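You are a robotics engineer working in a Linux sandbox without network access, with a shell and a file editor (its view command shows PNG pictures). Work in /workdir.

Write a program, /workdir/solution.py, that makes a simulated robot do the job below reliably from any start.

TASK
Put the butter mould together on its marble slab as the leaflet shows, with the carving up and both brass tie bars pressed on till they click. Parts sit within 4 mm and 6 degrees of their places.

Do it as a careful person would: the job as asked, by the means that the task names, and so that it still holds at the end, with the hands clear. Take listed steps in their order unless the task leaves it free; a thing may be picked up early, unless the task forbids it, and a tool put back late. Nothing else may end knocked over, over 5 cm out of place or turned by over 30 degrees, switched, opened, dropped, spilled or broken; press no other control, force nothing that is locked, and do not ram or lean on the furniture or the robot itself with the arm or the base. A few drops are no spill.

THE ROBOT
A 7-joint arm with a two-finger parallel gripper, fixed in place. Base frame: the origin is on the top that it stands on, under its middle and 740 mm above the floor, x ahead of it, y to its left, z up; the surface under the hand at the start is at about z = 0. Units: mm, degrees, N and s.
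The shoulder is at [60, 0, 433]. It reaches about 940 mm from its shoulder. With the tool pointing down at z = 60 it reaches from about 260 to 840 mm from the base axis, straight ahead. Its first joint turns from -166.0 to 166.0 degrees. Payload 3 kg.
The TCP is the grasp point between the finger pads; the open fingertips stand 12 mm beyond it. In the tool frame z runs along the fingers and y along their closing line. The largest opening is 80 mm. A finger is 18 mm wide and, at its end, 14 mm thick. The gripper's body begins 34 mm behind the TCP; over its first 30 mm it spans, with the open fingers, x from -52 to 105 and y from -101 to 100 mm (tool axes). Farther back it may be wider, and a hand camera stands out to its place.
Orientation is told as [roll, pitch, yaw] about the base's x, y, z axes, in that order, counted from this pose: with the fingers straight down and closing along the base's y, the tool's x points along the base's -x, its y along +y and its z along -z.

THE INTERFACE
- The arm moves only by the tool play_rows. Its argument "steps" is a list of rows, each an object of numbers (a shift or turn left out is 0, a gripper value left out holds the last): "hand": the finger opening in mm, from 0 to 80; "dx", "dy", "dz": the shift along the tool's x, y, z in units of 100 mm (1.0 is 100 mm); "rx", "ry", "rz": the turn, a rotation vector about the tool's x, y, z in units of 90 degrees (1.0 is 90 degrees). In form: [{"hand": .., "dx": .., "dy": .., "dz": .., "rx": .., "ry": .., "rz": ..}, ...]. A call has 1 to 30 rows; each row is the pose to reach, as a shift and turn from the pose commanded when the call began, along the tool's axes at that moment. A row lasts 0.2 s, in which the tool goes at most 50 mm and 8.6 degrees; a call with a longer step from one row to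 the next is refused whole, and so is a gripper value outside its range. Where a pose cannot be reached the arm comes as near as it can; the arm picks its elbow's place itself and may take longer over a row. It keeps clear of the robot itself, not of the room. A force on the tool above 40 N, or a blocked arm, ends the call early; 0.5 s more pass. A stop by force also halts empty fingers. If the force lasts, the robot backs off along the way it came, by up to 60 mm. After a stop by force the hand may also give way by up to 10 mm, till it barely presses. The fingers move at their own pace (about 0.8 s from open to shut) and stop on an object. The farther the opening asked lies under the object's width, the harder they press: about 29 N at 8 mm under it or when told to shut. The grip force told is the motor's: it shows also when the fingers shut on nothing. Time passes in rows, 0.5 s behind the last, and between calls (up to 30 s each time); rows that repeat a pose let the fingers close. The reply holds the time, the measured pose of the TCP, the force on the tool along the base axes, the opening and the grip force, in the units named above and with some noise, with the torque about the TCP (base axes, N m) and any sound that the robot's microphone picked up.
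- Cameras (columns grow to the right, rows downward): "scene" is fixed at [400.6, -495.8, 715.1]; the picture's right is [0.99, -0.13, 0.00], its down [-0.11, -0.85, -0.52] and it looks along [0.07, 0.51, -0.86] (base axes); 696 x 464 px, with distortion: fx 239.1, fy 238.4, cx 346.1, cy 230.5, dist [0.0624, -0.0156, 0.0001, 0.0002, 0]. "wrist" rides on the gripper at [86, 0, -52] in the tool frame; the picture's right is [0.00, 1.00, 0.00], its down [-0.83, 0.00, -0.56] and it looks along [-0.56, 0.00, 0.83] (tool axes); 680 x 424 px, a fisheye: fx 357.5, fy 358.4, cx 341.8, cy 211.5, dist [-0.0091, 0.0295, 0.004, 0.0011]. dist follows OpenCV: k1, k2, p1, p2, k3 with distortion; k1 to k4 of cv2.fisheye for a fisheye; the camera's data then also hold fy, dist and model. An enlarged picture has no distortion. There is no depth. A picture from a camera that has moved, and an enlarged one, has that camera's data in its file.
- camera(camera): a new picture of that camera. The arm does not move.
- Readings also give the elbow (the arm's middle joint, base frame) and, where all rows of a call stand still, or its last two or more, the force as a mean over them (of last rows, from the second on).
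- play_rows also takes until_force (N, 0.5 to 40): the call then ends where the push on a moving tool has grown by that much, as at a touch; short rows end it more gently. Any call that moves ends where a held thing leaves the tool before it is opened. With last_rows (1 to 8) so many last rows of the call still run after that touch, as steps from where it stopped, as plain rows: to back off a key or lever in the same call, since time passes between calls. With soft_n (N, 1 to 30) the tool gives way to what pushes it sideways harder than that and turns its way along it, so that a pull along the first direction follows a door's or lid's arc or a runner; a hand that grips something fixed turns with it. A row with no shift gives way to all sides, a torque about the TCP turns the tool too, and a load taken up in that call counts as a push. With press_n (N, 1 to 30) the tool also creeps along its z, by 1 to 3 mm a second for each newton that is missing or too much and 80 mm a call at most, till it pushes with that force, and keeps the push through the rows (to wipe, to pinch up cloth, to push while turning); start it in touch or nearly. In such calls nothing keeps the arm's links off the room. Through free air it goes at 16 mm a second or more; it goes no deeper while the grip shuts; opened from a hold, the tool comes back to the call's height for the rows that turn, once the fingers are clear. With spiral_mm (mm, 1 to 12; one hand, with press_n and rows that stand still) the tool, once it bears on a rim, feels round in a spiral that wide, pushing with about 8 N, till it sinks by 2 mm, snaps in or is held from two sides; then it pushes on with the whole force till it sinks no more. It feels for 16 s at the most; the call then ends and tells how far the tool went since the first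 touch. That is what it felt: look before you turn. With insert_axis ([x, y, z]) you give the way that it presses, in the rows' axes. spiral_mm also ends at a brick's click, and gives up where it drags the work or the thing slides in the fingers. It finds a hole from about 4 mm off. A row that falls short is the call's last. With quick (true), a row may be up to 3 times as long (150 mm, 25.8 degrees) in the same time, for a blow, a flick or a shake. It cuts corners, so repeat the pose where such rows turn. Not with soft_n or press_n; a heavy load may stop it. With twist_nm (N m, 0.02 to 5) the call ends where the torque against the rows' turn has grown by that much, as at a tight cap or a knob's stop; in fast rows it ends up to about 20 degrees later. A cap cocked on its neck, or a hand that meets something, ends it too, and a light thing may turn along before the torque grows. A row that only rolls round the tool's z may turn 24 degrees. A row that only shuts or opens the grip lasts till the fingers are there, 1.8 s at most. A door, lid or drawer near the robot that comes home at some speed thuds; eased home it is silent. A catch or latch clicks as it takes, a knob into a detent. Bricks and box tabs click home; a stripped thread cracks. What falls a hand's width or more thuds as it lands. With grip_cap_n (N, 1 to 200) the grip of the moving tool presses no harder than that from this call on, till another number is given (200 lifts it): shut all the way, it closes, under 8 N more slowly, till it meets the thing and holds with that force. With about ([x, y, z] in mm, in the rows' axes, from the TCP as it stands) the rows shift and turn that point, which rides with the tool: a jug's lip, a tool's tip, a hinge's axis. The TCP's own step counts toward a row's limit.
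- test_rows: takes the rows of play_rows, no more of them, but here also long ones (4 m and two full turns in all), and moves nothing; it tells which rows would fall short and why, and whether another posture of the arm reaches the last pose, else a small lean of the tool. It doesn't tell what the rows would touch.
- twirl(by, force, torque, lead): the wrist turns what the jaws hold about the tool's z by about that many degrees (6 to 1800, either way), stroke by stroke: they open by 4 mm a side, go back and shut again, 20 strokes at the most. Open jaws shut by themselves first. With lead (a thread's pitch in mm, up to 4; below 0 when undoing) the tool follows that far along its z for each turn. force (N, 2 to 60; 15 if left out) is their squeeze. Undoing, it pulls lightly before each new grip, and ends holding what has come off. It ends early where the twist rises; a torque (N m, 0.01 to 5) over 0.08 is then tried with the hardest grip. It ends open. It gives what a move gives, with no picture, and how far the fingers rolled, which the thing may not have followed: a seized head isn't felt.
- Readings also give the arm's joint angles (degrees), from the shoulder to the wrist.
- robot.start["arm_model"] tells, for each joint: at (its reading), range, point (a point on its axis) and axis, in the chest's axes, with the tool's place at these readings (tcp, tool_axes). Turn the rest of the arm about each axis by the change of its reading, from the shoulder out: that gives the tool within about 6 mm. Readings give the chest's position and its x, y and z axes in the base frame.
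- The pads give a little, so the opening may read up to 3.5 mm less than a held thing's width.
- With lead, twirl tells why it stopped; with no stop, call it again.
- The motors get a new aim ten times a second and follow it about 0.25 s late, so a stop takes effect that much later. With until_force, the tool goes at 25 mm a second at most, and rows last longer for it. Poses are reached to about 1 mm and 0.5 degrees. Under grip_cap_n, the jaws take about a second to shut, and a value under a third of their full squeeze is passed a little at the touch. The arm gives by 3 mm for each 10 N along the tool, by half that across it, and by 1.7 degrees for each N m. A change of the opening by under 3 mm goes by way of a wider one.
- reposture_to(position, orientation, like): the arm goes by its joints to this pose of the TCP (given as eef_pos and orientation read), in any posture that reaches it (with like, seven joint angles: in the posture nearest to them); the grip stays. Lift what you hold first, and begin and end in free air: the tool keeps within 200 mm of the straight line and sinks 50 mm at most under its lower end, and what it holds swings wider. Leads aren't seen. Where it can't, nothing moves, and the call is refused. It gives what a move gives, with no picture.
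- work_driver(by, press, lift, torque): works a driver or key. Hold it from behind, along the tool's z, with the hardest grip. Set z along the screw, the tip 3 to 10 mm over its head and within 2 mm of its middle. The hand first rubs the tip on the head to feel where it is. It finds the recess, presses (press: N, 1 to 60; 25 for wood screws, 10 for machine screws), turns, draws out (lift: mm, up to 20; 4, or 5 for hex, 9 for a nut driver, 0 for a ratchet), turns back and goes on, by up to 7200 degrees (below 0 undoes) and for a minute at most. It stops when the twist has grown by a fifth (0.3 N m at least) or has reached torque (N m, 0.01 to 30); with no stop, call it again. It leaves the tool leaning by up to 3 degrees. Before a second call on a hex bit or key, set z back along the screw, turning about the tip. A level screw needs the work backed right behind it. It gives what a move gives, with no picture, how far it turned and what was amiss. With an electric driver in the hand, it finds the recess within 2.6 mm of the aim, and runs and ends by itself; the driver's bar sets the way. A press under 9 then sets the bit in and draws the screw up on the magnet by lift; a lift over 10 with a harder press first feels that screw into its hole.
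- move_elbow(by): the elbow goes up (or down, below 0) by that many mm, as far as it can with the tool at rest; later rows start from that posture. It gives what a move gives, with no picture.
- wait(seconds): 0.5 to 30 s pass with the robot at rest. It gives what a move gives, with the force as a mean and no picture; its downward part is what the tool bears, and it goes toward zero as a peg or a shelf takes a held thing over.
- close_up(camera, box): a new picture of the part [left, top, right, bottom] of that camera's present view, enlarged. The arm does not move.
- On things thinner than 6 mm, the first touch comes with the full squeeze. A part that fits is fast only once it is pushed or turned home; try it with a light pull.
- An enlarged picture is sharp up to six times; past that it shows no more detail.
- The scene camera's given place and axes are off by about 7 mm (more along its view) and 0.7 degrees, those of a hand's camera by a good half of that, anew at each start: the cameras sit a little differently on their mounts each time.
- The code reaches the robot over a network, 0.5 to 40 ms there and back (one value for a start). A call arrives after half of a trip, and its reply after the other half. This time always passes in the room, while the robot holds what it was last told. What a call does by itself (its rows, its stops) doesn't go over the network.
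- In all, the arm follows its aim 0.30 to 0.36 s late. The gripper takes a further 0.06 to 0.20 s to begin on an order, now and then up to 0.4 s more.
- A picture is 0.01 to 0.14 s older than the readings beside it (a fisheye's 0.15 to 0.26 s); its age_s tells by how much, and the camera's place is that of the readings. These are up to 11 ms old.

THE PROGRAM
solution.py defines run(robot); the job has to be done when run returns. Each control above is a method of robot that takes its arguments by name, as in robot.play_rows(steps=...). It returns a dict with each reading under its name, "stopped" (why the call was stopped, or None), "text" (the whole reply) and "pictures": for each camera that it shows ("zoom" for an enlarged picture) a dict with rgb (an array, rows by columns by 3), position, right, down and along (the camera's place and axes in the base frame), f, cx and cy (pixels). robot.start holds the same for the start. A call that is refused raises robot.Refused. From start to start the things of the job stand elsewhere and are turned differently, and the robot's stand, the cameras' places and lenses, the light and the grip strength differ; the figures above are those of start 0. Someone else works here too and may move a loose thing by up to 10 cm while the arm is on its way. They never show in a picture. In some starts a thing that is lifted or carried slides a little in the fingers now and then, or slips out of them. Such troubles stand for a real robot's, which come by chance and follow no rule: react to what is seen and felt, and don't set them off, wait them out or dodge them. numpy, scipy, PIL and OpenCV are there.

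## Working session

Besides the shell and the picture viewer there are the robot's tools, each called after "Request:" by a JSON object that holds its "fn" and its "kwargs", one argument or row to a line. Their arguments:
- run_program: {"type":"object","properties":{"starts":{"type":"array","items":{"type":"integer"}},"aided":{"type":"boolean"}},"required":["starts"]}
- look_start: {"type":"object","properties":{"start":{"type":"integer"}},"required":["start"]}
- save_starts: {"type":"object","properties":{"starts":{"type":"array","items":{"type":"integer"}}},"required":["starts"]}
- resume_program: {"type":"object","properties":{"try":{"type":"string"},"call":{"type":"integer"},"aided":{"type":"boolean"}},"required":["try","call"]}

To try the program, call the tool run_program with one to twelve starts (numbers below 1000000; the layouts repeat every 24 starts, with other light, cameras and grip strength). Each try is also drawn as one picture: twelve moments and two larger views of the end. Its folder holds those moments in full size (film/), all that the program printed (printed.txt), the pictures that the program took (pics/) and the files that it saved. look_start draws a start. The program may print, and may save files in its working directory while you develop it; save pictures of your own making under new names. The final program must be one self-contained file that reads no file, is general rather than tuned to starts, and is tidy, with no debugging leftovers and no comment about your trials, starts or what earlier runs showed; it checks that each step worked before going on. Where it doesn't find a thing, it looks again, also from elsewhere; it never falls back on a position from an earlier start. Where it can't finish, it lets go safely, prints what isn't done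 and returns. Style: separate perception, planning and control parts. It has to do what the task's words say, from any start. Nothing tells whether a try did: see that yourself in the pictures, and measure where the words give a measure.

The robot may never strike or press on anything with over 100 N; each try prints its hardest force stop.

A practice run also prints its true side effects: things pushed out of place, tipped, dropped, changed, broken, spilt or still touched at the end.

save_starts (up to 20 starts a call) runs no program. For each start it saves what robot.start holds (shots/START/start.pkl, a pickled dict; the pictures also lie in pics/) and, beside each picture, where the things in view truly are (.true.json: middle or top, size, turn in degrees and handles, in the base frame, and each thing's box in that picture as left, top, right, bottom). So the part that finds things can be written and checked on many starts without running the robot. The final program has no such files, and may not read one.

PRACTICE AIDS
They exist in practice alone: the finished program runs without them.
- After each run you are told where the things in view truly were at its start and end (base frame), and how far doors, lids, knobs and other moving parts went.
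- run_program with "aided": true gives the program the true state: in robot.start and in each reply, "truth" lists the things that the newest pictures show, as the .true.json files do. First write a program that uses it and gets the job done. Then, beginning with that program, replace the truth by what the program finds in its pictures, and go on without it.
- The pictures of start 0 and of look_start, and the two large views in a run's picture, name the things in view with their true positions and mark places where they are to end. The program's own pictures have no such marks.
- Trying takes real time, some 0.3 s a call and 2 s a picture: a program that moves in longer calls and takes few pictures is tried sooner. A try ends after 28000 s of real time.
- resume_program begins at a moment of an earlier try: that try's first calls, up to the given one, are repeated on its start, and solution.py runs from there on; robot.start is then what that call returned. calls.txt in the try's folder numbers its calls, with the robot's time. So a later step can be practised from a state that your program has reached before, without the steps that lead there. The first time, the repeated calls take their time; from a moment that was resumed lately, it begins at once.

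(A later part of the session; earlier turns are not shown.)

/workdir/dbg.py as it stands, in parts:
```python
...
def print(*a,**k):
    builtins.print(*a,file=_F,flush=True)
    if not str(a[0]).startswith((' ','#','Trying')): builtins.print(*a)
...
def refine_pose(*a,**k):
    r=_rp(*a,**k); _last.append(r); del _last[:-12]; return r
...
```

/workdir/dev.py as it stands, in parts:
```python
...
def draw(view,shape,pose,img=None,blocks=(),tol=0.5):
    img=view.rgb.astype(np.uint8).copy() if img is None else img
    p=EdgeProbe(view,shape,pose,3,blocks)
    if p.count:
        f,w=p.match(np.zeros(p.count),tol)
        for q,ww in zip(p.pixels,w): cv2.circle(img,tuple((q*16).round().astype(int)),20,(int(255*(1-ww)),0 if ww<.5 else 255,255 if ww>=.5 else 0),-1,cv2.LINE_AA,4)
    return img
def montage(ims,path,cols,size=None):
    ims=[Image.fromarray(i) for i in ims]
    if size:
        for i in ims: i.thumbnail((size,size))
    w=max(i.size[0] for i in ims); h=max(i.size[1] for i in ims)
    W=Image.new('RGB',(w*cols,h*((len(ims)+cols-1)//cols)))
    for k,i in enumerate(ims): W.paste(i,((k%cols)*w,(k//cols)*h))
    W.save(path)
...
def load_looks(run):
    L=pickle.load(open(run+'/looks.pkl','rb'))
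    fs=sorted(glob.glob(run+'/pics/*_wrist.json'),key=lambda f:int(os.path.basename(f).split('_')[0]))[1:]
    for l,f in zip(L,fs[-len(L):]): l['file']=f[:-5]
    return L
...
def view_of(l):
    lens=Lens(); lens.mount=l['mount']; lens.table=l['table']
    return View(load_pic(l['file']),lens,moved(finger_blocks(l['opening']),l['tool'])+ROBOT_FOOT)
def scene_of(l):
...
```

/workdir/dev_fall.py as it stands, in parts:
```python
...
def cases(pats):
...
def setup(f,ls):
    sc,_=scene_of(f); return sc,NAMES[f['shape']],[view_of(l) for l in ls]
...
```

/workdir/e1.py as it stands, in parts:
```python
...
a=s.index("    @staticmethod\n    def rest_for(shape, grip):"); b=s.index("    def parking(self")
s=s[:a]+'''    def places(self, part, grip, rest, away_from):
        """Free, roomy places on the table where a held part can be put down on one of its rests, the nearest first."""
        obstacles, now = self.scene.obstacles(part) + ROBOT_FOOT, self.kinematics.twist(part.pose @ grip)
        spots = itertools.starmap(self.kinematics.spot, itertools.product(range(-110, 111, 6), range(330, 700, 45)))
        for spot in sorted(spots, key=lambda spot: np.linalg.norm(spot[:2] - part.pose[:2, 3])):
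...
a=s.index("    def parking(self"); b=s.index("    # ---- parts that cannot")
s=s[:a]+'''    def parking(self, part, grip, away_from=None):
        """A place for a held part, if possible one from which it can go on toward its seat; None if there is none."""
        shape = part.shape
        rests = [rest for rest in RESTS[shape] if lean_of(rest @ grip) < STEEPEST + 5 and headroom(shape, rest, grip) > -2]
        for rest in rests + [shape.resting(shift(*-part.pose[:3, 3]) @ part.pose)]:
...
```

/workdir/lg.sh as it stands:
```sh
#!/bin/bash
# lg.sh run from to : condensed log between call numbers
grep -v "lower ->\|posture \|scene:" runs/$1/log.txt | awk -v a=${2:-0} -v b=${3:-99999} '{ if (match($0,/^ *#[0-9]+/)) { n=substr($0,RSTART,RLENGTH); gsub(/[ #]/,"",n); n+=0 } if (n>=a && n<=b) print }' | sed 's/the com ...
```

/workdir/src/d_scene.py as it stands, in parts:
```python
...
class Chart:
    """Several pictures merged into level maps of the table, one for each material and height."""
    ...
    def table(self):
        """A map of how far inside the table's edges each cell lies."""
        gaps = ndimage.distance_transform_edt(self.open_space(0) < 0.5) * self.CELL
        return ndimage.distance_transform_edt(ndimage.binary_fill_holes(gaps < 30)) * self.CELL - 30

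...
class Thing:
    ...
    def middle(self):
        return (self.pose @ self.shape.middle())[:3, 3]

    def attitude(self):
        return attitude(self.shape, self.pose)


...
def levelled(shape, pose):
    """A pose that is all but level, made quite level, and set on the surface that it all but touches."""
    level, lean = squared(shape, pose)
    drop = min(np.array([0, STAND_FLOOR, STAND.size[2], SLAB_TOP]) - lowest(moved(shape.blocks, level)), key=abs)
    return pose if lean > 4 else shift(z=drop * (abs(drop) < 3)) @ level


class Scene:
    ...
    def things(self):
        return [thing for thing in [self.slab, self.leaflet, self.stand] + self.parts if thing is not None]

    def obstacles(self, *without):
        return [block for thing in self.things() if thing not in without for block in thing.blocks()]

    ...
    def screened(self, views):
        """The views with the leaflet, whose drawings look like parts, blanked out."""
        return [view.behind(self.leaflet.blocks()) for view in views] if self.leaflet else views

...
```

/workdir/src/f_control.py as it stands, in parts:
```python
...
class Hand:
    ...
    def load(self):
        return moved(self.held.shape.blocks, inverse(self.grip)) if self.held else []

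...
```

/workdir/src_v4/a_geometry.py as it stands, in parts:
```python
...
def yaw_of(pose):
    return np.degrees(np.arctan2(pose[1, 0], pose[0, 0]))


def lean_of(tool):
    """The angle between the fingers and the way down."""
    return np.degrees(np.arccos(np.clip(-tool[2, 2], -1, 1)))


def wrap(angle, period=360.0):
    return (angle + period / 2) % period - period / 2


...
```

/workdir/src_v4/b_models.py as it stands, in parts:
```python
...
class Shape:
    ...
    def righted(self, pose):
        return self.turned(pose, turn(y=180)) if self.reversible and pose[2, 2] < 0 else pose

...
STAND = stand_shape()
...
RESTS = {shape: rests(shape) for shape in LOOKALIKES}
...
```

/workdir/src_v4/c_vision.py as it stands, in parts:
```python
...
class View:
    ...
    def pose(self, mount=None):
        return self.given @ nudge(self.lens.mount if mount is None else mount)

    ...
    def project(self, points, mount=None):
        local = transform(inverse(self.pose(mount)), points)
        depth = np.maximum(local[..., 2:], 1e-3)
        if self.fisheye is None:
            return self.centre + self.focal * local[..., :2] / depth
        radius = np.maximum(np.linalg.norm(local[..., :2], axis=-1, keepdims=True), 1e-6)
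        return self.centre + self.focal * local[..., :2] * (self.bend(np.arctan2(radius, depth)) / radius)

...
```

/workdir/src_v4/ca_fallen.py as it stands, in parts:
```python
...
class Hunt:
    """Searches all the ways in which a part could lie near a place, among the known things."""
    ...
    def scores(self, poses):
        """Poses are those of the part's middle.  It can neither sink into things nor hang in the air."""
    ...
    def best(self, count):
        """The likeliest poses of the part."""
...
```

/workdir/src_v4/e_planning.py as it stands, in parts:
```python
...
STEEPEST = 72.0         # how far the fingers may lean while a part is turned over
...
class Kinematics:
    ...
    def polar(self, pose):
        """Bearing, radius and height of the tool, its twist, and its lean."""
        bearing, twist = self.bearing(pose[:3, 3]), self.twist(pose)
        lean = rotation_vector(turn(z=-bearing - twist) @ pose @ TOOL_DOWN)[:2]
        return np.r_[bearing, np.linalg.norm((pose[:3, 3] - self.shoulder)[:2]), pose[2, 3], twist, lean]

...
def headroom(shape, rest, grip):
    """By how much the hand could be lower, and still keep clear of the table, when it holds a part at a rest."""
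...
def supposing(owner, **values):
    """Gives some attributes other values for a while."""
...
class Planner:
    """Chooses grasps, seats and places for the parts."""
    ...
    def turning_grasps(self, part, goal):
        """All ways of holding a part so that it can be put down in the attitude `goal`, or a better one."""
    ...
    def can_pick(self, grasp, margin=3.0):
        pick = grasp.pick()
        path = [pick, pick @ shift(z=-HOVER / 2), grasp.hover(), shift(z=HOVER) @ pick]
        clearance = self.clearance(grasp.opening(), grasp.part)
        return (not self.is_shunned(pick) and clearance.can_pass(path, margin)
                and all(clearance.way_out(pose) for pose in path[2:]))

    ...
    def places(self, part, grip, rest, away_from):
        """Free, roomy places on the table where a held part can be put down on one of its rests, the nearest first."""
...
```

```bash
cd /workdir && export OMP_NUM_THREADS=1 OPENBLAS_NUM_THREADS=1 && cat dev_plan.py | head -30; cat > t14.py <<'E'
from dev import *
run=sys.argv[1]; n=int(sys.argv[2]); L=load_looks('runs/'+run)
l=min(L,key=lambda l:abs(l['n']-n)); sc,held=scene_of(l); print(l['n'],l['by'])
lay=int(run.split('start')[1])%24
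K=Kinematics(pickle.load(open('shots/%d/start.pkl'%lay,'rb'))); P=Planner(K,sc)
sc.chart=Chart([view_of(x) for x in L[:10]]); sc.table=sc.chart.table()
print([(t.shape.name,t.pose[:2,3].round(),round(yaw_of(t.pose))) for t in sc.things() if t.seat is None])
part,grip=held,l['grip']; shape=part.shape
rests=[rest for rest in RESTS[shape] if lean_of(rest@grip)<STEEPEST+5 and headroom(shape,rest,grip)>-2]
rest=rests[0]
for k,place in enumerate(itertools.islice(P.places(part,grip,rest,None),200)):
    t=time.process_time()
    with supposing(part,pose=shape.righted(levelled(shape,place))):
        gs=P.turning_grasps(part,part.attitude()-1); ok=[i for i,g in enumerate(gs) if P.can_pick(g)]
        pol=K.polar(place@grip)
        print(k,place[:2,3].round(),'r%.0f rel yaw %.0f'%(pol[1],wrap(yaw_of(place)-pol[0],180)),len(gs),ok[:5],'%.1f'%(time.process_time()-t))
    if k>int(sys.argv[3]): break
E
python3 t14.py 028_start62 431 45
```

```text
from dev import *
import json
def true_scene(n):
    th=layout(n)
    for f in glob.glob('runs/0*_start%d/survey.pkl'%n): th+= [t for w in pickle.load(open(f,'rb'))[0] for t in w['truth']]
    sc=Scene(); seen=[]; sc.table_margin=lambda p:100
    for t in th:
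        if any(u['name']==t['name'] and np.linalg.norm(np.subtract(u['centre'],t['centre']))<10 for u in seen): continue
        seen.append(t); T=true_pose(t)
        if 'slab' in t['name']: sc.set_slab(T)
        elif 'leaflet' in t['name']: sc.leaflet=Thing(LEAFLET,T@shift(y=-97))
        elif 'stand' in t['name']: sc.stand=Thing(STAND,T)
        else: sc.parts.append(Thing(SH[t['name']],T))
    return sc

def plan_layout(n,K):
    sc=true_scene(n); P=Planner(K,sc); out=[]; t0=time.time()
    def reach(pose,opening,part=None,load=()):
        C=P.clearance(opening,part,load=load); l=C.way_out(pose); return l
    for shape in (PLATE,SIDE,SIDE,END,END,BAR,BAR,PRESS):
        if not sc.loose(shape): out.append('--'); continue
        note=''; g=None
        for k in range(6):
            gs=[g for g in map(P.grasp_for_seat,sc.loose(shape)) if g]
            if gs: g=min(gs,key=lambda g:g.awkwardness); break
            m,part=P.next_move(sc.loose(shape)) or (None,None)
            if m is None: break
            away=None if m.part is part else part.middle()
            if isinstance(m,Slide):
                note+='[%s %d lean %d at %s%s]'%('drag' if m.on_top else 'push',np.linalg.norm(m.step),np.degrees(np.arccos(-m.touch[2,2])),transform(m.touch,(0,0,12))[:2].round(),'' if reach(shift(z=40)@part.pose@m.touch,0) else '!!landing'); part.pose=shift(*m.step)@part.pose
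432 ['install', 'g', 'put_aside', 'look_at_held']
[('marble slab', array([ 416., -125.]), 104), ('leaflet', array([ 394., -347.]), 174), ('board stand', array([ 683., -205.]), -173), ('end board', array([ 611., -214.]), 96), ('tie bar', array([ 273., -284.]), 170), ('tie bar', array([  29., -246.]), 83), ('butter press', array([ 143., -239.]), 41), ('end board', array([654., -58.]), -180)]
0 [654. -57.] r601 rel yaw 8 198 [33, 39, 41] 1.4
1 [ 654. -109.] r599 rel yaw 8 198 [32, 38, 40] 1.4
2 [660.   5.] r601 rel yaw 2 198 [33, 39, 41] 1.7
3 [673.   2.] r601 rel yaw -28 198 [31, 33, 35] 1.8
4 [682.  -8.] r600 rel yaw -58 198 [110, 112, 113, 114, 116] 3.1
5 [686. -21.] r600 rel yaw -88 198 [108, 109, 110, 111, 112] 2.8
6 [682. -34.] r600 rel yaw 62 198 [108, 109, 113, 114, 115] 2.0
7 [673. -43.] r600 rel yaw 32 198 [36, 38, 40] 1.5
8 [660. -47.] r599 rel yaw 2 198 [32, 38, 40] 1.7
9 [647. -43.] r599 rel yaw -28 198 [30, 32, 34] 1.8
10 [637. -34.] r600 rel yaw -58 198 [110, 111, 113, 114, 115] 3.2
11 [634. -21.] r600 rel yaw -88 198 [108, 109, 110, 111, 112] 3.0
12 [622. -55.] r556 rel yaw -22 198 [31, 33, 35] 1.5
13 [632. -64.] r555 rel yaw -52 198 [119, 121, 122, 124, 126] 2.4
14 [632. -90.] r555 rel yaw 68 198 [108, 109, 111, 112, 115] 2.1
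15 [ 622. -100.] r555 rel yaw 38 198 [36, 38, 40, 116, 119] 1.9
16 [ 596. -100.] r554 rel yaw -22 198 [30, 32, 34] 1.4
17 [587. -90.] r555 rel yaw -52 198 [120, 121, 123, 125, 126] 2.6
18 [583. -77.] r555 rel yaw -82 198 [109, 114, 115, 123, 125] 2.2
19 [587. -64.] r555 rel yaw 68 198 [108, 110, 111, 112, 116] 2.1
20 [615.   7.] r556 rel yaw 2 198 [33, 39, 41] 1.5
21 [628.   3.] r556 rel yaw -28 198 [31, 33, 35, 118, 127] 1.7
22 [637.  -6.] r555 rel yaw -58 198 [119, 120, 122, 123, 124] 2.4
23 [641. -19.] r555 rel yaw -88 198 [108, 109, 110, 111, 112] 2.4
24 [637. -32.] r555 rel yaw 62 198 [108, 109, 113, 114, 115] 2.1
25 [628. -42.] r555 rel yaw 32 198 [36, 38, 40, 116, 119] 1.8
26 [615. -45.] r554 rel yaw 2 198 [32, 38, 40] 1.4
27 [602. -42.] r554 rel yaw -28 198 [30, 32, 34, 118, 127] 1.7
28 [592. -32.] r555 rel yaw -58 198 [119, 121, 122, 123, 125] 2.4
29 [589. -19.] r555 rel yaw -88 198 [108, 109, 110, 111, 112] 2.4
30 [705.   4.] r646 rel yaw 2 198 [33, 39, 41] 1.8
31 [718.   0.] r646 rel yaw -28 198 [116, 119, 121, 129, 130] 2.4
32 [727.  -9.] r645 rel yaw -58 198 [119, 120, 122, 123, 124] 2.4
33 [731. -22.] r645 rel yaw -88 198 [108, 109, 110, 111, 112] 2.9
34 [727. -35.] r645 rel yaw 62 198 [32, 38, 40] 1.5
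35 [718. -45.] r645 rel yaw 32 198 [36, 38, 40] 1.5
36 [705. -48.] r644 rel yaw 2 198 [32, 38, 40] 1.7
37 [692. -45.] r644 rel yaw -28 198 [117, 120, 122, 129, 130] 2.4
38 [682. -35.] r645 rel yaw -58 198 [119, 121, 122, 123, 125] 2.4
39 [679. -22.] r645 rel yaw -88 198 [108, 109, 110, 111, 112] 2.9
40 [565. -45.] r511 rel yaw 8 198 [126, 128, 129] 1.4
41 [578. -48.] r511 rel yaw -22 198 [31, 33, 35] 1.4
42 [587. -84.] r510 rel yaw 68 198 [108, 109, 111, 112, 115] 2.1
43 [552. -93.] r509 rel yaw -22 198 [30, 32, 34] 1.4
44 [542. -58.] r510 rel yaw 68 198 [108, 110, 111, 112, 116] 2.1
45 [570.   8.] r511 rel yaw 2 198 [33, 39, 41, 111, 119] 2.0
46 [583.   5.] r511 rel yaw -28 198 [31, 33, 35, 111, 113] 2.2
```

```bash
cd /workdir && sed -n '405,418p' runs/028_start62/calls.txt | cut -c1-260; grep -n "#40[4-9]\|#41[0-6]" -A1 runs/028_start62/log.txt | cut -c1-220; ls runs/028_start62; export OMP_NUM_THREADS=1 OPENBLAS_NUM_THREADS=1; python3 t14.py 028_start50 433 25
```

```text
405 809.2 s play_rows
406 810.1 s play_rows
407 812.5 s play_rows
408 815.1 s play_rows
409 816.1 s wait
410 816.2 s camera
411 818.6 s play_rows
412 819.5 s play_rows
413 823.8 s play_rows
414 824.7 s play_rows
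415 825.8 s play_rows
416 826.8 s wait
417 831.9 s play_rows
418 834.1 s play_rows
110:#404 t806 take(G(end board at [654.4 -57.5] grip [ -0.  -11.3  12. ] [107.3 107.3 -33.8] roll 0))
111-     end board -> True [ 0.2  0.   0.7 -0.  -0.4  0. ] sup 0.75 n157 d0.2
--
113:#416 t827 take(G(end board at [654.2 -58.2] grip [-0. -9. 26.] [90. -0. -0.] roll 0))
114-     end board -> True [ 0.3  0.   0.  -0.   0.2  0. ] sup 0.85 n149 d0.2
calls.txt
falls.pkl
film
film.png
log.txt
looks.pkl
pics
printed.txt
solution.py
434 ['install', 'g', 'put_aside', 'look_at_held']
[('marble slab', array([242., 528.]), 3), ('leaflet', array([442., 490.]), -87), ('board stand', array([179., 753.]), -89), ('end board', array([179., 673.]), 1), ('tie bar', array([360., 338.]), 161), ('tie bar', array([298., 103.]), 28), ('butter press', array([366., 209.]), 167), ('end board', array([ 25., 711.]), 150)]
0 [ 25. 711.] r703 rel yaw 57 198 [] 1.2
1 [ 34. 701.] r697 rel yaw 27 198 [] 1.2
2 [ 12. 714.] r706 rel yaw 86 198 [108, 110, 111, 114, 120] 2.4
3 [ -1. 711.] r704 rel yaw -65 198 [] 1.4
4 [ 34. 675.] r681 rel yaw -33 198 [] 1.3
5 [ 25. 666.] r676 rel yaw -63 198 [] 1.3
6 [ 12. 662.] r674 rel yaw 86 198 [108, 110, 111, 115, 121] 2.3
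7 [ -1. 666.] r677 rel yaw 55 198 [] 1.2
8 [-11. 675.] r683 rel yaw 25 198 [] 1.2
9 [-14. 688.] r691 rel yaw -5 198 [31, 35, 37] 1.8
10 [ 28. 666.] r658 rel yaw 57 198 [] 1.2
11 [ 37. 657.] r652 rel yaw 27 198 [] 1.2
12 [ 15. 670.] r661 rel yaw 86 198 [108, 110, 111, 114, 120] 2.2
13 [  2. 666.] r659 rel yaw -65 198 [] 1.3
14 [ 41. 644.] r644 rel yaw -3 198 [30, 34, 36] 1.8
15 [ 37. 631.] r636 rel yaw -33 198 [] 1.4
16 [ 28. 621.] r631 rel yaw -63 198 [] 1.3
17 [ 15. 618.] r629 rel yaw 86 198 [108, 110, 111, 115, 121] 2.2
18 [  2. 621.] r632 rel yaw 55 198 [] 1.2
19 [ -8. 631.] r638 rel yaw 25 198 [] 1.2
20 [-11. 644.] r646 rel yaw -5 198 [31, 35, 37] 1.7
21 [-26. 635.] r642 rel yaw -9 198 [30, 33, 34, 36, 39] 2.1
22 [-78. 635.] r648 rel yaw -11 198 [31, 32, 35, 37, 38] 2.0
23 [ 31. 621.] r613 rel yaw 57 198 [112, 117, 118] 1.8
24 [ 41. 612.] r607 rel yaw 27 198 [] 1.2
25 [ 18. 625.] r616 rel yaw 86 198 [149, 160, 161] 1.8
26 [  5. 621.] r614 rel yaw -65 198 [] 1.3
```

```bash
cd /workdir && W=170 ./lg.sh 028_start58 520 1200 | grep -v "mould ->\|seating\|orient" | head -60; cat t10.py t11.py
```

```text
#521 t1070 search(end board, None)
#521 t1070 survey()
 stand moved [ 0.4 -3.2 -0.4]
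 fallen end board -> None true ([263.0, 502.0, 32.0], 0, [6.0, 58.0])
 fallen end board -> None true ([263.0, 502.0, 32.0], 0, [6.0, 58.0])
 fallen end board -> None true ([263.0, 502.0, 32.0], 0, [6.0, 58.0])
 fallen end board -> [266.7 461. 32. ] att 0 up [ -0. -0. 100.] true ([266.0, 461.0, 32.0], 10, [6.0, 59.0])
 fallen end board -> None true ([266.0, 461.0, 32.0], 10, [6.0, 59.0])
No end board was found so far.
#617 t1272 search(end board, None)
#617 t1272 survey()
 stand moved [-0.6 -3.2 0.8]
 fallen end board -> None true ([263.0, 502.0, 32.0], 0, [6.0, 58.0])
 fallen end board -> [264.9 462. 31.6] att 0 up [ 1. 15. 99.] true ([266.0, 461.0, 32.0], 10, [6.0, 59.0])
#683 t1405 take(G(end board at [265.1 458. ] grip [12. 0. 40.] [0. 0. 0.] roll 0))
 end board -> True [ 0.4 0.3 -0. -0. -0.1 -0.5] sup 0.60 n74 d0.5
#692 t1428 line_up(P([-60. 0. 24.] 90))
 FORCED DROP end board at [214.9 411. 144.9] room 29 tilt [-0. -0. 0.]
Trying again: the end board slipped out of the fingers
#698 t1436 search(end board, [224.7 404.3 20. ])
 fallen end board -> [181.8 430.2 34. ] att 1 up [-100. 0. 0.] true ([183.0, 430.0, 34.0], 90, [0.0, 68.0])
 fallen end board -> [181.7 430.2 34. ] att 1 up [-100. -0. 0.] true ([183.0, 430.0, 34.0], 90, [0.0, 68.0])
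#719 t1481 take(G(end board at [202.2 414.1] grip [ 0. 0. 54.] [ 0. -40. 0.] roll 0))
 end board -> True [ 0. 0.1 0.2 -0.5 -0. -0. ] sup 0.75 n104 d0.3
#731 t1513 line_up(P([60. 0. 24.] 90))
 end board -> True [ 0.5 0.4 -0.9 0.2 -0.4 -1.3] sup 0.79 n58 d0.8
 end board -> True [ 0.4 0.1 -0.1 -0.2 -0.1 -0.3] sup 0.85 n58 d0.8
#749 t1536 insert(P([60. 0. 24.] 90))
#757 t1554 search(end board, None)
#757 t1554 survey()
 fallen end board -> None true ([263.0, 502.0, 32.0], 0, [6.0, 58.0])
 fallen end board -> None true ([263.0, 502.0, 32.0], 0, [6.0, 58.0])
 fallen end board -> None true ([263.0, 502.0, 32.0], 0, [6.0, 58.0])
 fallen end board -> None true ([282.0, 332.0, 50.0], 0, [24.0, 76.0])
No end board was found so far.
#851 t1752 search(end board, None)
#851 t1752 survey()
 fallen end board -> None true ([263.0, 502.0, 32.0], 0, [6.0, 58.0])
 fallen end board -> None true ([263.0, 502.0, 32.0], 0, [6.0, 58.0])
 fallen end board -> None true ([282.0, 332.0, 50.0], 0, [24.0, 76.0])
No end board was found so far.
#926 t1906 search(end board, None)
#926 t1906 survey()
 fallen end board -> None true ([263.0, 502.0, 32.0], 0, [6.0, 58.0])
 fallen end board -> None true ([263.0, 502.0, 32.0], 0, [6.0, 58.0])
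 fallen end board -> None true ([263.0, 502.0, 32.0], 0, [6.0, 58.0])
 fallen end board -> None true ([282.0, 332.0, 50.0], 0, [24.0, 76.0])
No end board was found so far.
#1019 t2106 search(end board, None)
#1019 t2106 survey()
 fallen end board -> None true ([263.0, 502.0, 32.0], 0, [6.0, 58.0])
 fallen end board -> None true ([263.0, 502.0, 32.0], 0, [6.0, 58.0])
 fallen end board -> None true ([263.0, 502.0, 32.0], 0, [6.0, 58.0])
 fallen end board -> None true ([282.0, 332.0, 50.0], 0, [24.0, 76.0])
No end board was found so far.
#1118 t2329 search(end board, None)
#1118 t2329 survey()
ABORT too many calls
END calls 1151 t 2386.5 cpu 446
from dev import *
L=load_looks(sys.argv[1]); c=np.array(eval(sys.argv[4])); ims=[]; R=int(sys.argv[5]) if len(sys.argv)>5 else 70
for l in L:
    if int(sys.argv[2])<=l['n']<=int(sys.argv[3]):
        v=view_of(l); q=v.project(c).astype(int); x,y=np.clip(q-R,0,(680-2*R,424-2*R))
        im=np.array(Image.open(l['file']+'.png').convert('RGB'))
        ims.append(cv2.resize(im[y:y+2*R,x:x+2*R],(420,420),interpolation=cv2.INTER_CUBIC)); print(l['n'],v.eye())
montage(ims,'v/a.png',3)
from dev_reg import *
ims=[]
for a in sys.argv[1:]:
    run,n=a.split(':'); l=[l for l in load_looks('runs/'+run) if l['n']==int(n)][0]
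    sc,h=scene_of(l); v=view_of(l)
    if h is None:
        t=min(sc.loose(),key=lambda p:min(b.distance(transform(l['tool'],(0,0,85))) for b in p.blocks())); p0=t.pose; f=sc.fit(t,[v],8); t.pose=f.pose
    else: t=h; p0=t.pose; sc.locate_held(t,l['tool'],[v])
    tr=truth_of(l,t); print(a,t.shape.name,'step',(inverse(p0)@t.pose)[:3,3],'err',t.pose[:3,:3].T@(centre(t)-tr['centre']),'tilt',tr.get('tilt'))
    im=draw(v,t.shape,t.pose,blocks=sc.obstacles(t) if h is None else ()); q=v.project(t.middle()).astype(int); x=np.clip(q[0]-160,0,360)
    ims.append(im[:,x:x+320])
montage(ims,'v/a.png',4)
```

```bash
cd /workdir && cat src/ca_fallen.py; cat dev_fall.py
```

```text
# ======================================================================================
# Perception: parts that may lie in any way
# ======================================================================================


class Clues:
    """What one view tells about a part that is sought near a place.

    The picture is redrawn without distortion, at one pixel to the mm at that place.
    """

    RADIUS = 250

    def __init__(self, view, place, material, things):
        eye = view.eye()
        along = unit(place - eye)
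        right = unit(np.cross(view.pose()[:3, 1], along))
        camera = shift(*eye)
        camera[:3, :3] = np.column_stack([right, np.cross(along, right), along])
        self.eye, self.focal, self.back = eye, np.linalg.norm(place - eye), inverse(camera)

        line = np.arange(-self.RADIUS, self.RADIUS) / self.focal
        ends = transform(camera, np.stack(np.meshgrid(line, line, [1.0]), axis=-1)[:, :, 0])
        pixels = view.project(ends)
        colours = view.colours(pixels)
        depth, alike = self._known(ends[::2, ::2], view.covers, material, things)
        self.depth = cv2.resize(depth, pixels.shape[:2], interpolation=cv2.INTER_NEAREST) * view.contains(pixels)
        like = likeness(material, colours, view.lens)
        self.fill = like * (1 - 0.7 * cv2.resize(alike, pixels.shape[:2])) - (1 - like)
        self.edges = self._edges(colours)
        self.maps = None

    def _known(self, ends, covers, material, things):
        """The depth of the known things, and where they have a colour like the part's."""
        depth, alike = np.full(ends.shape[:2], 2000.0), np.zeros(ends.shape[:2])
        blocks = [(block, False) for block in covers]
        blocks += [(block, thing.shape.material.split()[-1] in material)
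                   for thing in things for block in thing.blocks()]
        for block, similar in blocks:
            entry = block.entry(self.eye, ends, 1.0)
            alike[entry < depth] = similar
            depth = np.minimum(depth, entry)
        return depth.astype(np.float32), alike.astype(np.float32)

    @staticmethod
    def _edges(colours):
        """Edge strength (0 to 1), and its product with the cosine and the sine of twice the edge normal's angle."""
        grey = colours.mean(axis=2, keepdims=True)
        vivid = (grey + 2.5 * (colours - grey)) / np.sqrt(3)
        down, across = np.gradient(vivid, axis=(0, 1)) / (20 + cv2.blur(grey, (9, 9)))[..., None]
        terms = np.dstack([across ** 2 + down ** 2, across ** 2 - down ** 2, 2 * across * down])
        terms = cv2.GaussianBlur(terms.reshape(*colours.shape[:2], 3, 3).sum(axis=3), (0, 0), 0.8)
        return terms / (terms[..., :1] + 0.025 ** 2)

    def focus(self, blur):
        """Sets how far off, in pixels, an edge may be and still count."""
        edges = cv2.GaussianBlur(self.edges, (0, 0), blur)
        fill = cv2.GaussianBlur(self.fill, (0, 0), blur) - 0.5 * edges[..., 0]
        self.maps = np.dstack([self.depth, fill, edges[..., 1:] * np.hypot(1, blur / 2)]).astype(np.float32)

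    def project(self, poses, points):
        """Pixels and depths of a part's points, for many poses."""
        poses = (self.back @ poses).astype(np.float32)
        local = points.astype(np.float32) @ poses[:, :3, :3].swapaxes(1, 2) + poses[:, None, :3, 3]
        local[..., :2] = local[..., :2] * (np.float32(self.focal) / local[..., 2:]) + self.RADIUS
        return local

    def read(self, spots):
        """The maps at some pixels; zero where the spots are hidden."""
        values = cv2.remap(self.maps, np.ascontiguousarray(spots[..., :2]), None, cv2.INTER_NEAREST)
        return values[..., 1:] * (values[..., :1] + 4 > spots[..., 2:])

    def score(self, poses, half, inner):
        """How well the part's colour fills its outline and edges lie along those of its main block."""
        fill = self.read(self.project(poses, inner))[..., 0].mean(axis=1)
        sides = [(axis, np.insert(signs, axis, 0)) for axis in range(3) for signs in rectangle(2, 2)]
        ends = np.array([(signs + way * np.eye(3)[axis]) * half for way in (-1, 1) for axis, signs in sides])
        first, second = np.split(self.project(poses, ends), 2, axis=1)
        eyes = np.einsum("nji,nj->ni", poses[:, :3, :3], self.eye - poses[:, :3, 3])
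        facing = np.stack([(eyes * signs > half).any(axis=1) for _, signs in sides], axis=1)
        shares = np.linspace(0.08, 0.92, 8, dtype=np.float32)[:, None]
        spots = first[:, :, None] + shares * (second - first)[:, :, None]
        found = self.read(spots.reshape(len(poses), -1, 3)).reshape(spots.shape).mean(axis=2)
        x, y = np.moveaxis(second - first, -1, 0)[:2]
        length = np.hypot(x, y) + 1e-3
        along = ((y * y - x * x) * found[..., 1] - 2 * x * y * found[..., 2]) / length
        return 0.6 * fill + (along * facing).sum(axis=1) / (length * facing).sum(axis=1).clip(1)


class Hunt:
    """Searches all the ways in which a part could lie near a place, among the known things."""

    REACH = 190
    INSET = 2.5

    def __init__(self, shape, place, views, things):
        self.shape, self.place = shape, place
        self.clues = [Clues(view, place, shape.material, things) for view in views]
        self.half = np.array(shape.size) / 2
        self.random = np.random.default_rng(0)
        blocks = [Box(np.eye(4), self.half)] + moved(shape.blocks[1:] if shape.knob else [], inverse(shape.middle()))
        self.inner = np.concatenate([self._grid(block) for block in blocks])

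        line = np.arange(-Clues.RADIUS, Clues.RADIUS, 2.0)
        ground = np.stack(np.meshgrid(place[0] + line, place[1] + line, [0.0], indexing="ij"), axis=-1)[:, :, 0]
        self.ground = np.zeros(ground.shape[:2] + (2,))     # how low a part can sink, and how high it can rest
        for thing in things:
            for block in thing.blocks():
                top = 1e5 * (1 - block.entry(place * (1, 1, 0) + 1e5 * UP, ground))
                sink = np.minimum(top, STAND_FLOOR) if thing.shape is STAND else top
                self.ground = np.maximum(self.ground, np.dstack([sink, top]))

    def _grid(self, block):
        lines = [np.linspace(-1, 1, int(half / 11) + 2) * (half - self.INSET) for half in block.half]
        return transform(block.pose, list(itertools.product(*lines)))

    def gaps(self, poses):
        """For each pose, the heights of its inner points over the ground."""
        points = self.inner @ poses[:, :3, :3].swapaxes(1, 2) + poses[:, None, :3, 3]
        cells = ((points[..., :2] - self.place[:2] + Clues.RADIUS + 1) / 2).astype(int).clip(0, len(self.ground) - 1)
        return points[..., 2:] - self.ground[cells[..., 0], cells[..., 1]] - self.INSET

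    def scores(self, poses):
        """Poses are those of the part's middle.  It can neither sink into things nor hang in the air."""
        scores = []
        for some in np.array_split(poses, len(poses) // 2000 + 1):
            gaps = self.gaps(some)
            sunk, hanging = ramp(-gaps[..., 0], 1, 6).mean(axis=1), ramp(gaps[..., 1].min(axis=1), 5, 40)
            scores.append(np.mean([clues.score(some, self.half, self.inner) for clues in self.clues], axis=0)
                          - 1.5 * sunk - 0.5 * hanging)
        return np.concatenate(scores)

    def seeds(self, count):
        """Random resting poses whose middles show the part's colour."""
        poses = np.tile(np.eye(4), (count, 1, 1))
        leans = self.random.normal(0, 20, (count, 3)) * (self.random.random((count, 1)) < 0.4)
        spins = np.outer(self.random.uniform(0, 360, count), UP)
        headings = np.array(HEADINGS)[self.random.integers(len(HEADINGS), size=count), :3, :3]
        poses[:, :3, :3] = (Rotation.from_rotvec(spins, degrees=True) * Rotation.from_rotvec(leans, degrees=True)
                            ).as_matrix() @ headings

        spots = self.place * (1, 1, 0) + self.random.uniform((-self.REACH, -self.REACH, 3), (self.REACH, self.REACH, 110),
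                                                             (30000, 3))
        fill = np.mean([clues.read(clues.project(np.eye(4)[None], spots))[0, :, 0] for clues in self.clues], axis=0)
        odds = np.exp(7 * fill)
        poses[:, :2, 3] = spots[self.random.choice(len(spots), count, p=odds / odds.sum()), :2]
        gaps = self.gaps(poses)
        share = self.random.choice([0.0, 0.15], count)
        rests = np.sort(gaps, axis=1)[np.arange(count), (share * gaps.shape[1]).astype(int)]
        poses[:, 2, 3] = -np.where(self.random.random(count) < 0.3, rests[:, 0], rests[:, 1])
        return poses

    def climb(self, poses, rounds, tries, strides):
        """Improves each pose by random steps, half of which keep its height and its tilt."""
        scores, rows = self.scores(poses), np.arange(len(poses))
        levers = np.sqrt(self.half @ self.half - self.half ** 2) + (20 if self.shape.knob else 0)
        for _ in range(rounds):
            trials = np.repeat(poses, tries, axis=0)
            steps = self.random.normal(size=(len(trials), 6)) * np.exp(self.random.uniform(*np.log(strides), (len(trials), 1)))
            spins = np.einsum("nij,nj->ni", trials[:, :3, :3], steps[:, 3:] / levers)
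            steps[::2, 2] = spins[::2, :2] = 0
            trials[:, :3, 3] += steps[:, :3]
            trials[:, :3, :3] = Rotation.from_rotvec(spins).as_matrix() @ trials[:, :3, :3]
            merits = self.scores(trials).reshape(len(poses), tries)
            best = rows * tries + merits.argmax(axis=1)
            poses = np.where((merits.max(axis=1) > scores)[:, None, None], trials[best], poses)
            scores = np.maximum(scores, merits.max(axis=1))
        return poses, scores

    def distinct(self, poses, scores, count):
        """The best poses that differ from each other in the room that they take up."""
        forms = np.c_[poses[:, :3, 3], (poses[:, :3, :3] * self.half @ poses[:, :3, :3].swapaxes(1, 2)).reshape(-1, 9)]
        if self.shape.knob:
            forms = np.c_[forms, 20 * poses[:, :3, 2]]
        chosen, left = [], np.argsort(-scores)
        while len(left) and len(chosen) < count:
            chosen.append(left[0])
            left = left[np.linalg.norm(forms[left] - forms[left[0]], axis=1) > 8]
        return poses[chosen]

    def best(self, count):
        """The likeliest poses of the part."""
        for clues in self.clues:
            clues.focus(3.0)
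        poses = self.seeds(30000)
        poses = self.distinct(poses, self.scores(poses), 200)
        poses = self.distinct(*self.climb(poses, 14, 12, (1.5, 10)), 30)
        for clues in self.clues:
            clues.focus(1.2)
        return self.distinct(*self.climb(poses, 20, 24, (0.4, 5)), count) @ inverse(self.shape.middle())
from dev import *
TN={'side board':'grooved side board','end board':'dark end board','tie bar':'brass tie bar'}
def cases(pats):
    for pat in pats:
      for run in sorted(glob.glob('runs/'+pat)):
        if not os.path.exists(run+'/looks.pkl') or not os.path.exists(run+'/falls.pkl') or not glob.glob(run+'/pics/*'): continue
        L=load_looks(run)
        for i,f in enumerate(pickle.load(open(run+'/falls.pkl','rb'))):
            nm=TN.get(f['shape'],f['shape']); known=[p for n,p,_,_ in f['things'] if n==f['shape']]
            sh=NAMES[f['shape']]
            tr=[t for k in f['looks'] for t in L[k]['truth'] or [] if t['name']==nm and all(np.linalg.norm((p@sh.middle())[:3,3]-t['centre'])>12 for p in known)]
            tr=tr[-1] if tr else None
            if tr and tr['foot_top_z'][0]>60 and tr['centre'][2]>110: continue
            yield run[5:],i,f,[L[k] for k in f['looks']],tr
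def setup(f,ls):
    sc,_=scene_of(f); return sc,NAMES[f['shape']],[view_of(l) for l in ls]
def judge(part,tr,place):
    near=tr is not None and np.abs(np.subtract(tr['centre'],place)[:2]).max()<170
    if part is None: return 'MISS' if near else 'ok-none'
    if tr is None: return 'FALSE'
    e=np.linalg.norm(part.middle()-tr['centre']); c=corners_of(part.blocks())[:,2]
    if part.shape is PRESS: e=np.linalg.norm(transform(part.pose,(0,0,37))-tr['centre'])
    dz=np.abs(np.array([c.min(),c.max()])-tr['foot_top_z']).max()
    return ('ok' if e<3.5 and dz<3.5 else 'ROUGH' if e<8 and dz<10 else 'WRONG')+' %.1f %.1f'%(e,dz)
if __name__=='__main__':
    sel=os.environ.get('SH',''); half=os.environ.get('H'); n=0; T=0
    for k,(run,i,f,ls,tr) in enumerate(cases(sys.argv[1:])):
        if sel not in f['shape'] or (half and k%2!=int(half)): continue
        sc,sh,views=setup(f,ls); t=time.process_time(); p=sc.find_fallen(sh,f['place'],views,[s for s in HANDLING[sh].seats if sc.is_free(s,sh)] if sh is sc.next_shape() else []); t=time.process_time()-t
        r=judge(p,tr,f['place']); n+=1; T+=t
        if not r.startswith('ok') or os.environ.get('ALL'): print(run,i,f['shape'],len(ls),r,tr and (tr['centre'],tr.get('tilt')),None if p is None else p.middle().round(),flush=True)
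    print(n,'cases, %.1f s each'%(T/n))
```

```bash
cd /workdir && export OMP_NUM_THREADS=1 OPENBLAS_NUM_THREADS=1; python3 t10.py runs/028_start58 800 830 "(263,502,32)" 80
```

```text
801 [181.5  826.57 267.17]
804 [307.59 696.88 266.12]
810 [504.84 813.25 311.73]
816 [ 58.06 825.31 267.38]
820 [296.44 715.79 266.95]
825 [233.46 916.56 348.57]
```

View /workdir/v/a.png

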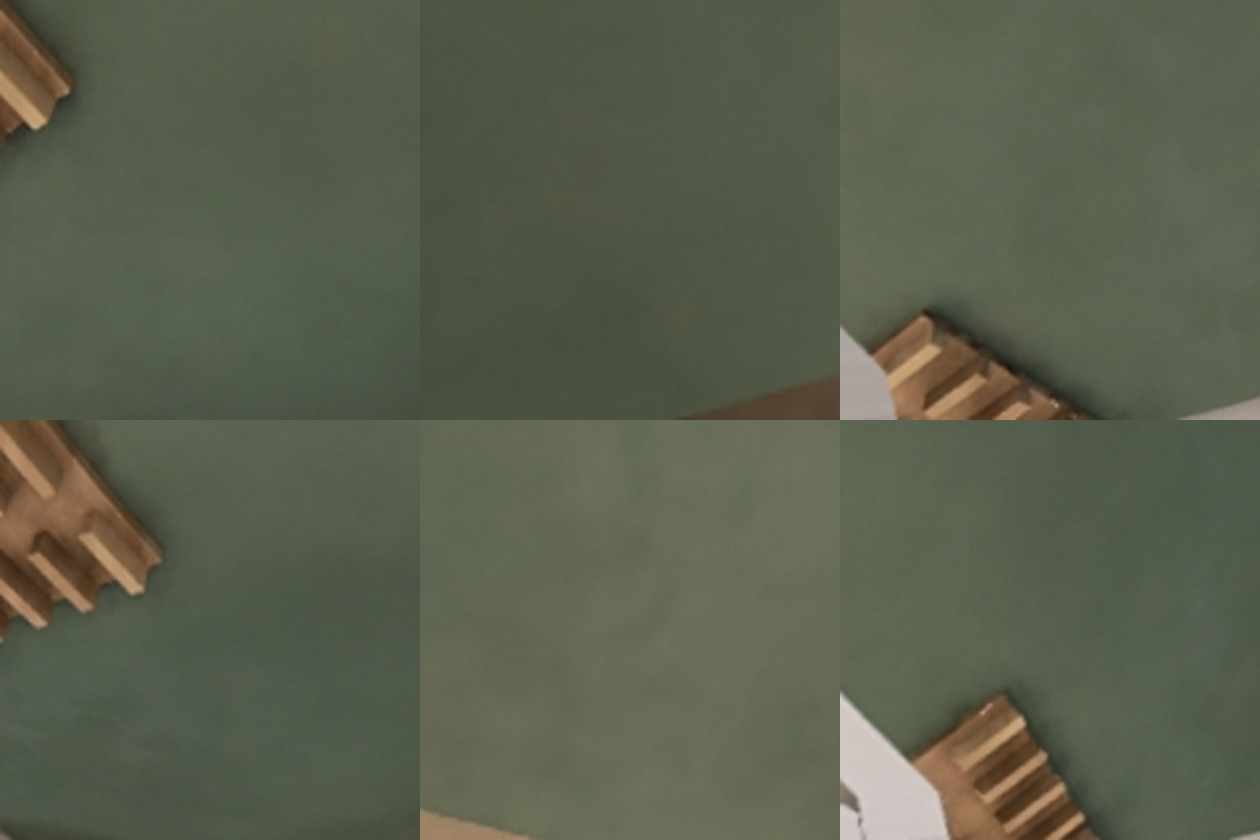

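```bash
cd /workdir && export OMP_NUM_THREADS=1 OPENBLAS_NUM_THREADS=1; cat > t15.py <<'E'
from dev_fall import *
cs=list(cases([sys.argv[1]]))
for run,i,f,ls,tr in cs: print(i,f['n'],f['shape'],f['place'].round(),[ (n,p[:2,3].round(),round(yaw_of(p))) for n,p,_,_ in f['things'] if 'stand' in n],f['found'] is not None,tr and tr['centre'])
print([t for t in cs[-1][3][-1]['truth'] if 'stand' in t['name']])
if len(sys.argv)>2:
    run,i,f,ls,tr=[c for c in cs if c[1]==int(sys.argv[2])][0]
    sc,sh,views=setup(f,ls); ims=[]
    for v in views:
        q=v.project(np.array(tr['centre'],float)).astype(int); R=100; x,y=np.clip(q-R,0,(680-2*R,424-2*R))
        ims.append(cv2.resize(draw(v,STAND,sc.stand.pose)[y:y+2*R,x:x+2*R],(420,420),interpolation=cv2.INTER_CUBIC))
    montage(ims,'v/a.png',3)
    hunt=Hunt(sh,f['place'],sc.screened(views),sc.things())
    for pose in hunt.best(4):
        fit=refine_pose(sh,pose,views,(3,3,3,5,5,5),sc.obstacles(),sh.middle()); print((fit.pose@sh.middle())[:3,3],fit.pose[2,:3],fit.support,fit.doubt,fit.count,hunt.scores((fit.pose@sh.middle())[None]))
E
python3 t15.py 028_start58
```

```text
0 95 tie bar [362.  18.  20.] [('board stand', array([262., 530.]), -85)] True [340.0, 16.0, 8.0]
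1 109 tie bar [338.  16.   8.] [('board stand', array([262., 530.]), -85)] True [340.0, 16.0, 8.0]
2 187 carved plate [300.  32.  20.] [('board stand', array([262., 528.]), -84)] True [302.0, 33.0, 8.0]
3 194 carved plate [301.  33.   8.] [('board stand', array([262., 528.]), -84)] True [302.0, 33.0, 8.0]
4 266 side board [251. 424.  20.] [('board stand', array([260., 530.]), -85)] True [251.0, 422.0, 73.0]
5 277 end board [265. 458.  20.] [('board stand', array([259., 530.]), -85)] False [266.0, 461.0, 32.0]
6 329 end board [421. 919.  20.] [('board stand', array([257., 531.]), -85)] False [266.0, 461.0, 32.0]
7 344 end board [259. 530.   9.] [('board stand', array([259., 530.]), -85)] False [266.0, 461.0, 32.0]
8 354 end board [222. 322.  11.] [('board stand', array([260., 531.]), -85)] False [266.0, 461.0, 32.0]
9 365 end board [261. 502.  20.] [('board stand', array([259., 530.]), -85)] False [266.0, 461.0, 32.0]
10 419 end board [469. 895.  20.] [('board stand', array([258., 531.]), -85)] False [266.0, 461.0, 32.0]
11 432 end board [259. 530.   9.] [('board stand', array([259., 530.]), -85)] False [266.0, 461.0, 32.0]
12 442 end board [222. 322.  11.] [('board stand', array([261., 531.]), -85)] False [266.0, 461.0, 32.0]
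13 575 end board [172. 922.  20.] [('board stand', array([257., 530.]), -85)] False [266.0, 461.0, 32.0]
14 588 end board [544. 925.  20.] [('board stand', array([257., 530.]), -85)] False [266.0, 461.0, 32.0]
15 598 end board [261. 531.   9.] [('board stand', array([259., 531.]), -85)] False [266.0, 461.0, 32.0]
16 609 end board [222. 322.  12.] [('board stand', array([261., 530.]), -85)] True [266.0, 461.0, 32.0]
17 617 end board [267. 461.  32.] [('board stand', array([261., 530.]), -85)] False [266.0, 461.0, 32.0]
18 669 end board [304. 895.  20.] [('board stand', array([258., 531.]), -84)] False [266.0, 461.0, 32.0]
19 683 end board [261. 530.   9.] [('board stand', array([259., 530.]), -85)] True [266.0, 461.0, 32.0]
20 711 end board [225. 404.  20.] [('board stand', array([261., 530.]), -86)] True [183.0, 430.0, 34.0]
21 719 end board [182. 430.  34.] [('board stand', array([261., 530.]), -86)] True [183.0, 430.0, 34.0]
22 810 end board [385. 898.  20.] [('board stand', array([260., 530.]), -84)] False [263.0, 502.0, 32.0]
23 825 end board [250. 925.  20.] [('board stand', array([257., 531.]), -85)] False [263.0, 502.0, 32.0]
24 841 end board [261. 530.   9.] [('board stand', array([259., 530.]), -85)] False [263.0, 502.0, 32.0]
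25 851 end board [222. 321.  13.] [('board stand', array([260., 530.]), -85)] False [263.0, 502.0, 32.0]
26 902 end board [427. 916.  20.] [('board stand', array([258., 531.]), -85)] False [263.0, 502.0, 32.0]
27 916 end board [260. 530.   9.] [('board stand', array([259., 530.]), -85)] False [263.0, 502.0, 32.0]
28 926 end board [222. 321.  13.] [('board stand', array([260., 530.]), -85)] False [263.0, 502.0, 32.0]
29 978 end board [361. 895.  20.] [('board stand', array([260., 530.]), -85)] False [263.0, 502.0, 32.0]
30 994 end board [481. 895.  20.] [('board stand', array([260., 530.]), -85)] False [263.0, 502.0, 32.0]
31 1008 end board [260. 530.   9.] [('board stand', array([259., 530.]), -85)] False [263.0, 502.0, 32.0]
32 1019 end board [222. 321.  13.] [('board stand', array([260., 530.]), -85)] False [263.0, 502.0, 32.0]
33 1075 end board [148. 922.  20.] [('board stand', array([258., 530.]), -85)] False [263.0, 502.0, 32.0]
34 1093 end board [502. 925.  20.] [('board stand', array([258., 530.]), -85)] False [263.0, 502.0, 32.0]
35 1106 end board [260. 530.   9.] [('board stand', array([259., 530.]), -85)] False [263.0, 502.0, 32.0]
36 1118 end board [222. 321.  13.] [('board stand', array([261., 530.]), -86)] False [263.0, 502.0, 32.0]
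[{'name': 'board stand', 'centre': [260.0, 530.0, 9.0], 'size': [190.0, 90.0, 18.0], 'yaw': -85.0, 'tilt': 0, 'foot_top_z': [0.0, 18.0]}]
```

```bash
cd /workdir && export OMP_NUM_THREADS=1 OPENBLAS_NUM_THREADS=1; python3 t15.py 028_start58 27 | tail -4; sed -n 1,140p src/c_vision.py
```

```text
[233.7  590.46  10.57] [ 0.04  1.   -0.04] 0.19304506098057098 2.3977119282040786 124 [0.35]
[235.62 557.34  12.29] [-0.01  1.    0.04] 0.15808809338811436 2.6009495617105407 65 [0.31]
[276.06 461.66   7.93] [0.04 1.   0.03] 0.1851601851858077 2.543819166394098 153 [-0.08]
[253.2  460.22   7.58] [-0.03 -1.    0.04] 0.1798178348822017 2.0905907232628698 134 [-0.2]

# ======================================================================================
# Perception: pictures, colours and edge matching
# ======================================================================================


class Lens:
    """What is learnt about one camera during the job: its mounting error and its colour cast."""

    def __init__(self):
        self.mount = np.zeros(6)
        self.table = np.log([84.0, 96.0, 82.0])

    def learn_table(self, views):
        logs = np.log(np.concatenate([view.rgb[::4, ::4].reshape(-1, 3) for view in views]) + 4)
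        green = (logs[:, 0] < logs[:, 1] - 0.04) & (logs[:, 2] < logs[:, 1] + 0.02)
        if green.any():
            level = np.median(logs[green, 1])
            self.table = level + np.median(logs[green] - logs[green, 1:2], axis=0)


class View:
    """One picture with its camera."""

    def __init__(self, picture, lens, covers=()):
        self.lens = lens
        self.covers = list(covers)
        self.rgb = cv2.GaussianBlur(np.asarray(picture["rgb"], np.float32), (0, 0), 0.7)
        self.height, self.width = self.rgb.shape[:2]
        self.focal = np.array([picture["f"], picture.get("fy", picture["f"])], float)
        self.centre = np.array([picture["cx"], picture["cy"]], float)
        self.fisheye = np.array(picture["dist"], float) if picture.get("model") == "fisheye" else None
        left, _, right = np.linalg.svd(np.column_stack([picture["right"], picture["down"], picture["along"]]))
        self.given = shift(*picture["position"])
        self.given[:3, :3] = left @ right

    def behind(self, blocks):
        """The same view with more things in the way."""
        view = copy.copy(self)
        view.covers = self.covers + list(blocks)
        return view

    def pose(self, mount=None):
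        return self.given @ nudge(self.lens.mount if mount is None else mount)

    def eye(self):
        return self.pose()[:3, 3]

    def project(self, points, mount=None):
        local = transform(inverse(self.pose(mount)), points)
        depth = np.maximum(local[..., 2:], 1e-3)
        if self.fisheye is None:
            return self.centre + self.focal * local[..., :2] / depth
        radius = np.maximum(np.linalg.norm(local[..., :2], axis=-1, keepdims=True), 1e-6)
        return self.centre + self.focal * local[..., :2] * (self.bend(np.arctan2(radius, depth)) / radius)

    def bend(self, angle):
        return angle * np.polyval(np.r_[self.fisheye[::-1], 1], angle * angle)

    def rays(self, pixels):
        """The directions in which pixels of a fisheye picture look."""
        flat, angles = (pixels - self.centre) / self.focal, np.linspace(0, 1.4, 100)
        angle = np.interp(np.linalg.norm(flat, axis=-1, keepdims=True), self.bend(angles), angles)
        return np.concatenate([np.sin(angle) * unit(flat), np.cos(angle)], axis=-1) @ self.pose()[:3, :3].T

    def contains(self, pixels, border=2.0):
        return ((pixels >= border) & (pixels <= np.array([self.width, self.height]) - 1 - border)).all(axis=-1)

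    def sees(self, points, blocks=(), margin=1.0):
        seen = self.contains(self.project(points))
        eye = self.eye()
        for block in itertools.chain(self.covers, blocks):
            seen &= ~block.hides(eye, points, margin)
        return seen

    def colours(self, pixels):
        """The colours at a two-dimensional array of pixel places."""
        return cv2.remap(self.rgb, pixels.astype(np.float32), None, cv2.INTER_LINEAR, borderMode=cv2.BORDER_REPLICATE)


def ramp(value, low, high):
    return np.clip((value - low) / (high - low), 0, 1)


def likeness(material, colours, lens):
    """How much (0 to 1) the colours look like a material, judged against the green of the table."""
    red, light, blue = np.moveaxis(np.log(colours + 4) - lens.table.astype(np.float32), -1, 0)
    red, blue = red - light, blue - light
    glare = ramp(np.maximum(colours[..., 0], colours[..., 1]), 235, 250)
    if material == "table":
        return ramp(red, 0.11, 0.06) * ramp(blue, -0.2, -0.12) * (1 - glare)
    if material == "marble":
        return ramp(red, 0.04, 0.1) * ramp(red, 0.28, 0.22) * ramp(blue, 0.0, 0.06)
    if material == "paper":
        return ramp(red, 0.07, 0.11) * ramp(red, 0.28, 0.22) * ramp(blue, -0.08, -0.02) * ramp(light, -0.1, 0.2)
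    if material == "brass":
        return ramp(red, 0.0, 0.1) * ramp(blue, -0.16, -0.26)
    if material == "dark wood":
        return ramp(red, 0.18, 0.26) * ramp(red + 2 * blue, 0.05, 0.35) * ramp(light, 0.25, -0.05)
    wood = np.maximum(ramp(red, 0.18, 0.26), glare * ramp(blue, 0.12, 0.05)) * ramp(blue, -0.3, -0.2)
    return wood * ramp(light, -0.1, 0.2) if material == "light wood" else wood


class EdgeProbe:
    """How strongly a picture changes along a line across each visible edge point of a part."""

    STEP = 0.5

    def __init__(self, view, shape, pose, reach, blocks=()):
        self.view = view
        eye = transform(inverse(pose), view.eye())
        lines = [self._edges(shape, eye, view.focal[0]), self._rods(shape, eye)]
        lines += [self._knob(*shape.knob, eye)] if shape.knob else []
        points, along, across, outline = (np.concatenate(part) for part in zip(*lines))
        keep = view.sees(transform(pose, points), blocks)
        self.points, self.outline = points[keep], outline[keep]
        self.count = len(self.points)
        if not self.count:
            return

        self.pixels = view.project(transform(pose, self.points))
        tangent = unit(view.project(transform(pose, self.points + along[keep])) - self.pixels)
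        outward = view.project(transform(pose, self.points + across[keep])) - self.pixels
        self.normals = tangent[:, ::-1] * (-1, 1)
        self.scale = (self.normals * outward).sum(axis=1)
        self.normals *= np.sign(self.scale)[:, None]
        self.scale = np.abs(self.scale)
        self._measure(shape.material, tangent, reach)

    @staticmethod
    def _edges(shape, eye, focal):
        """The edges that face the eye: points, directions, outward directions, and which are on the outline."""
        points, along, face, other = np.moveaxis(shape.edges, 1, 0)
        sight = unit(eye - points)
        facing = np.stack([(face * sight).sum(axis=1), (other * sight).sum(axis=1)])
        outline, drawn = facing.min(axis=0) <= 0, (face == other).all(axis=1)
        across = unit(np.cross(along, sight))
        across *= np.sign((across * (face + other)).sum(axis=1, keepdims=True) + 1e-9)
        keep = (facing.max(axis=0) > 0) & (np.abs((along * sight).sum(axis=1)) < 0.95)
        keep &= ~((facing > 1 / shape.size[2]) & (facing < 0.06)).any(axis=0)
```

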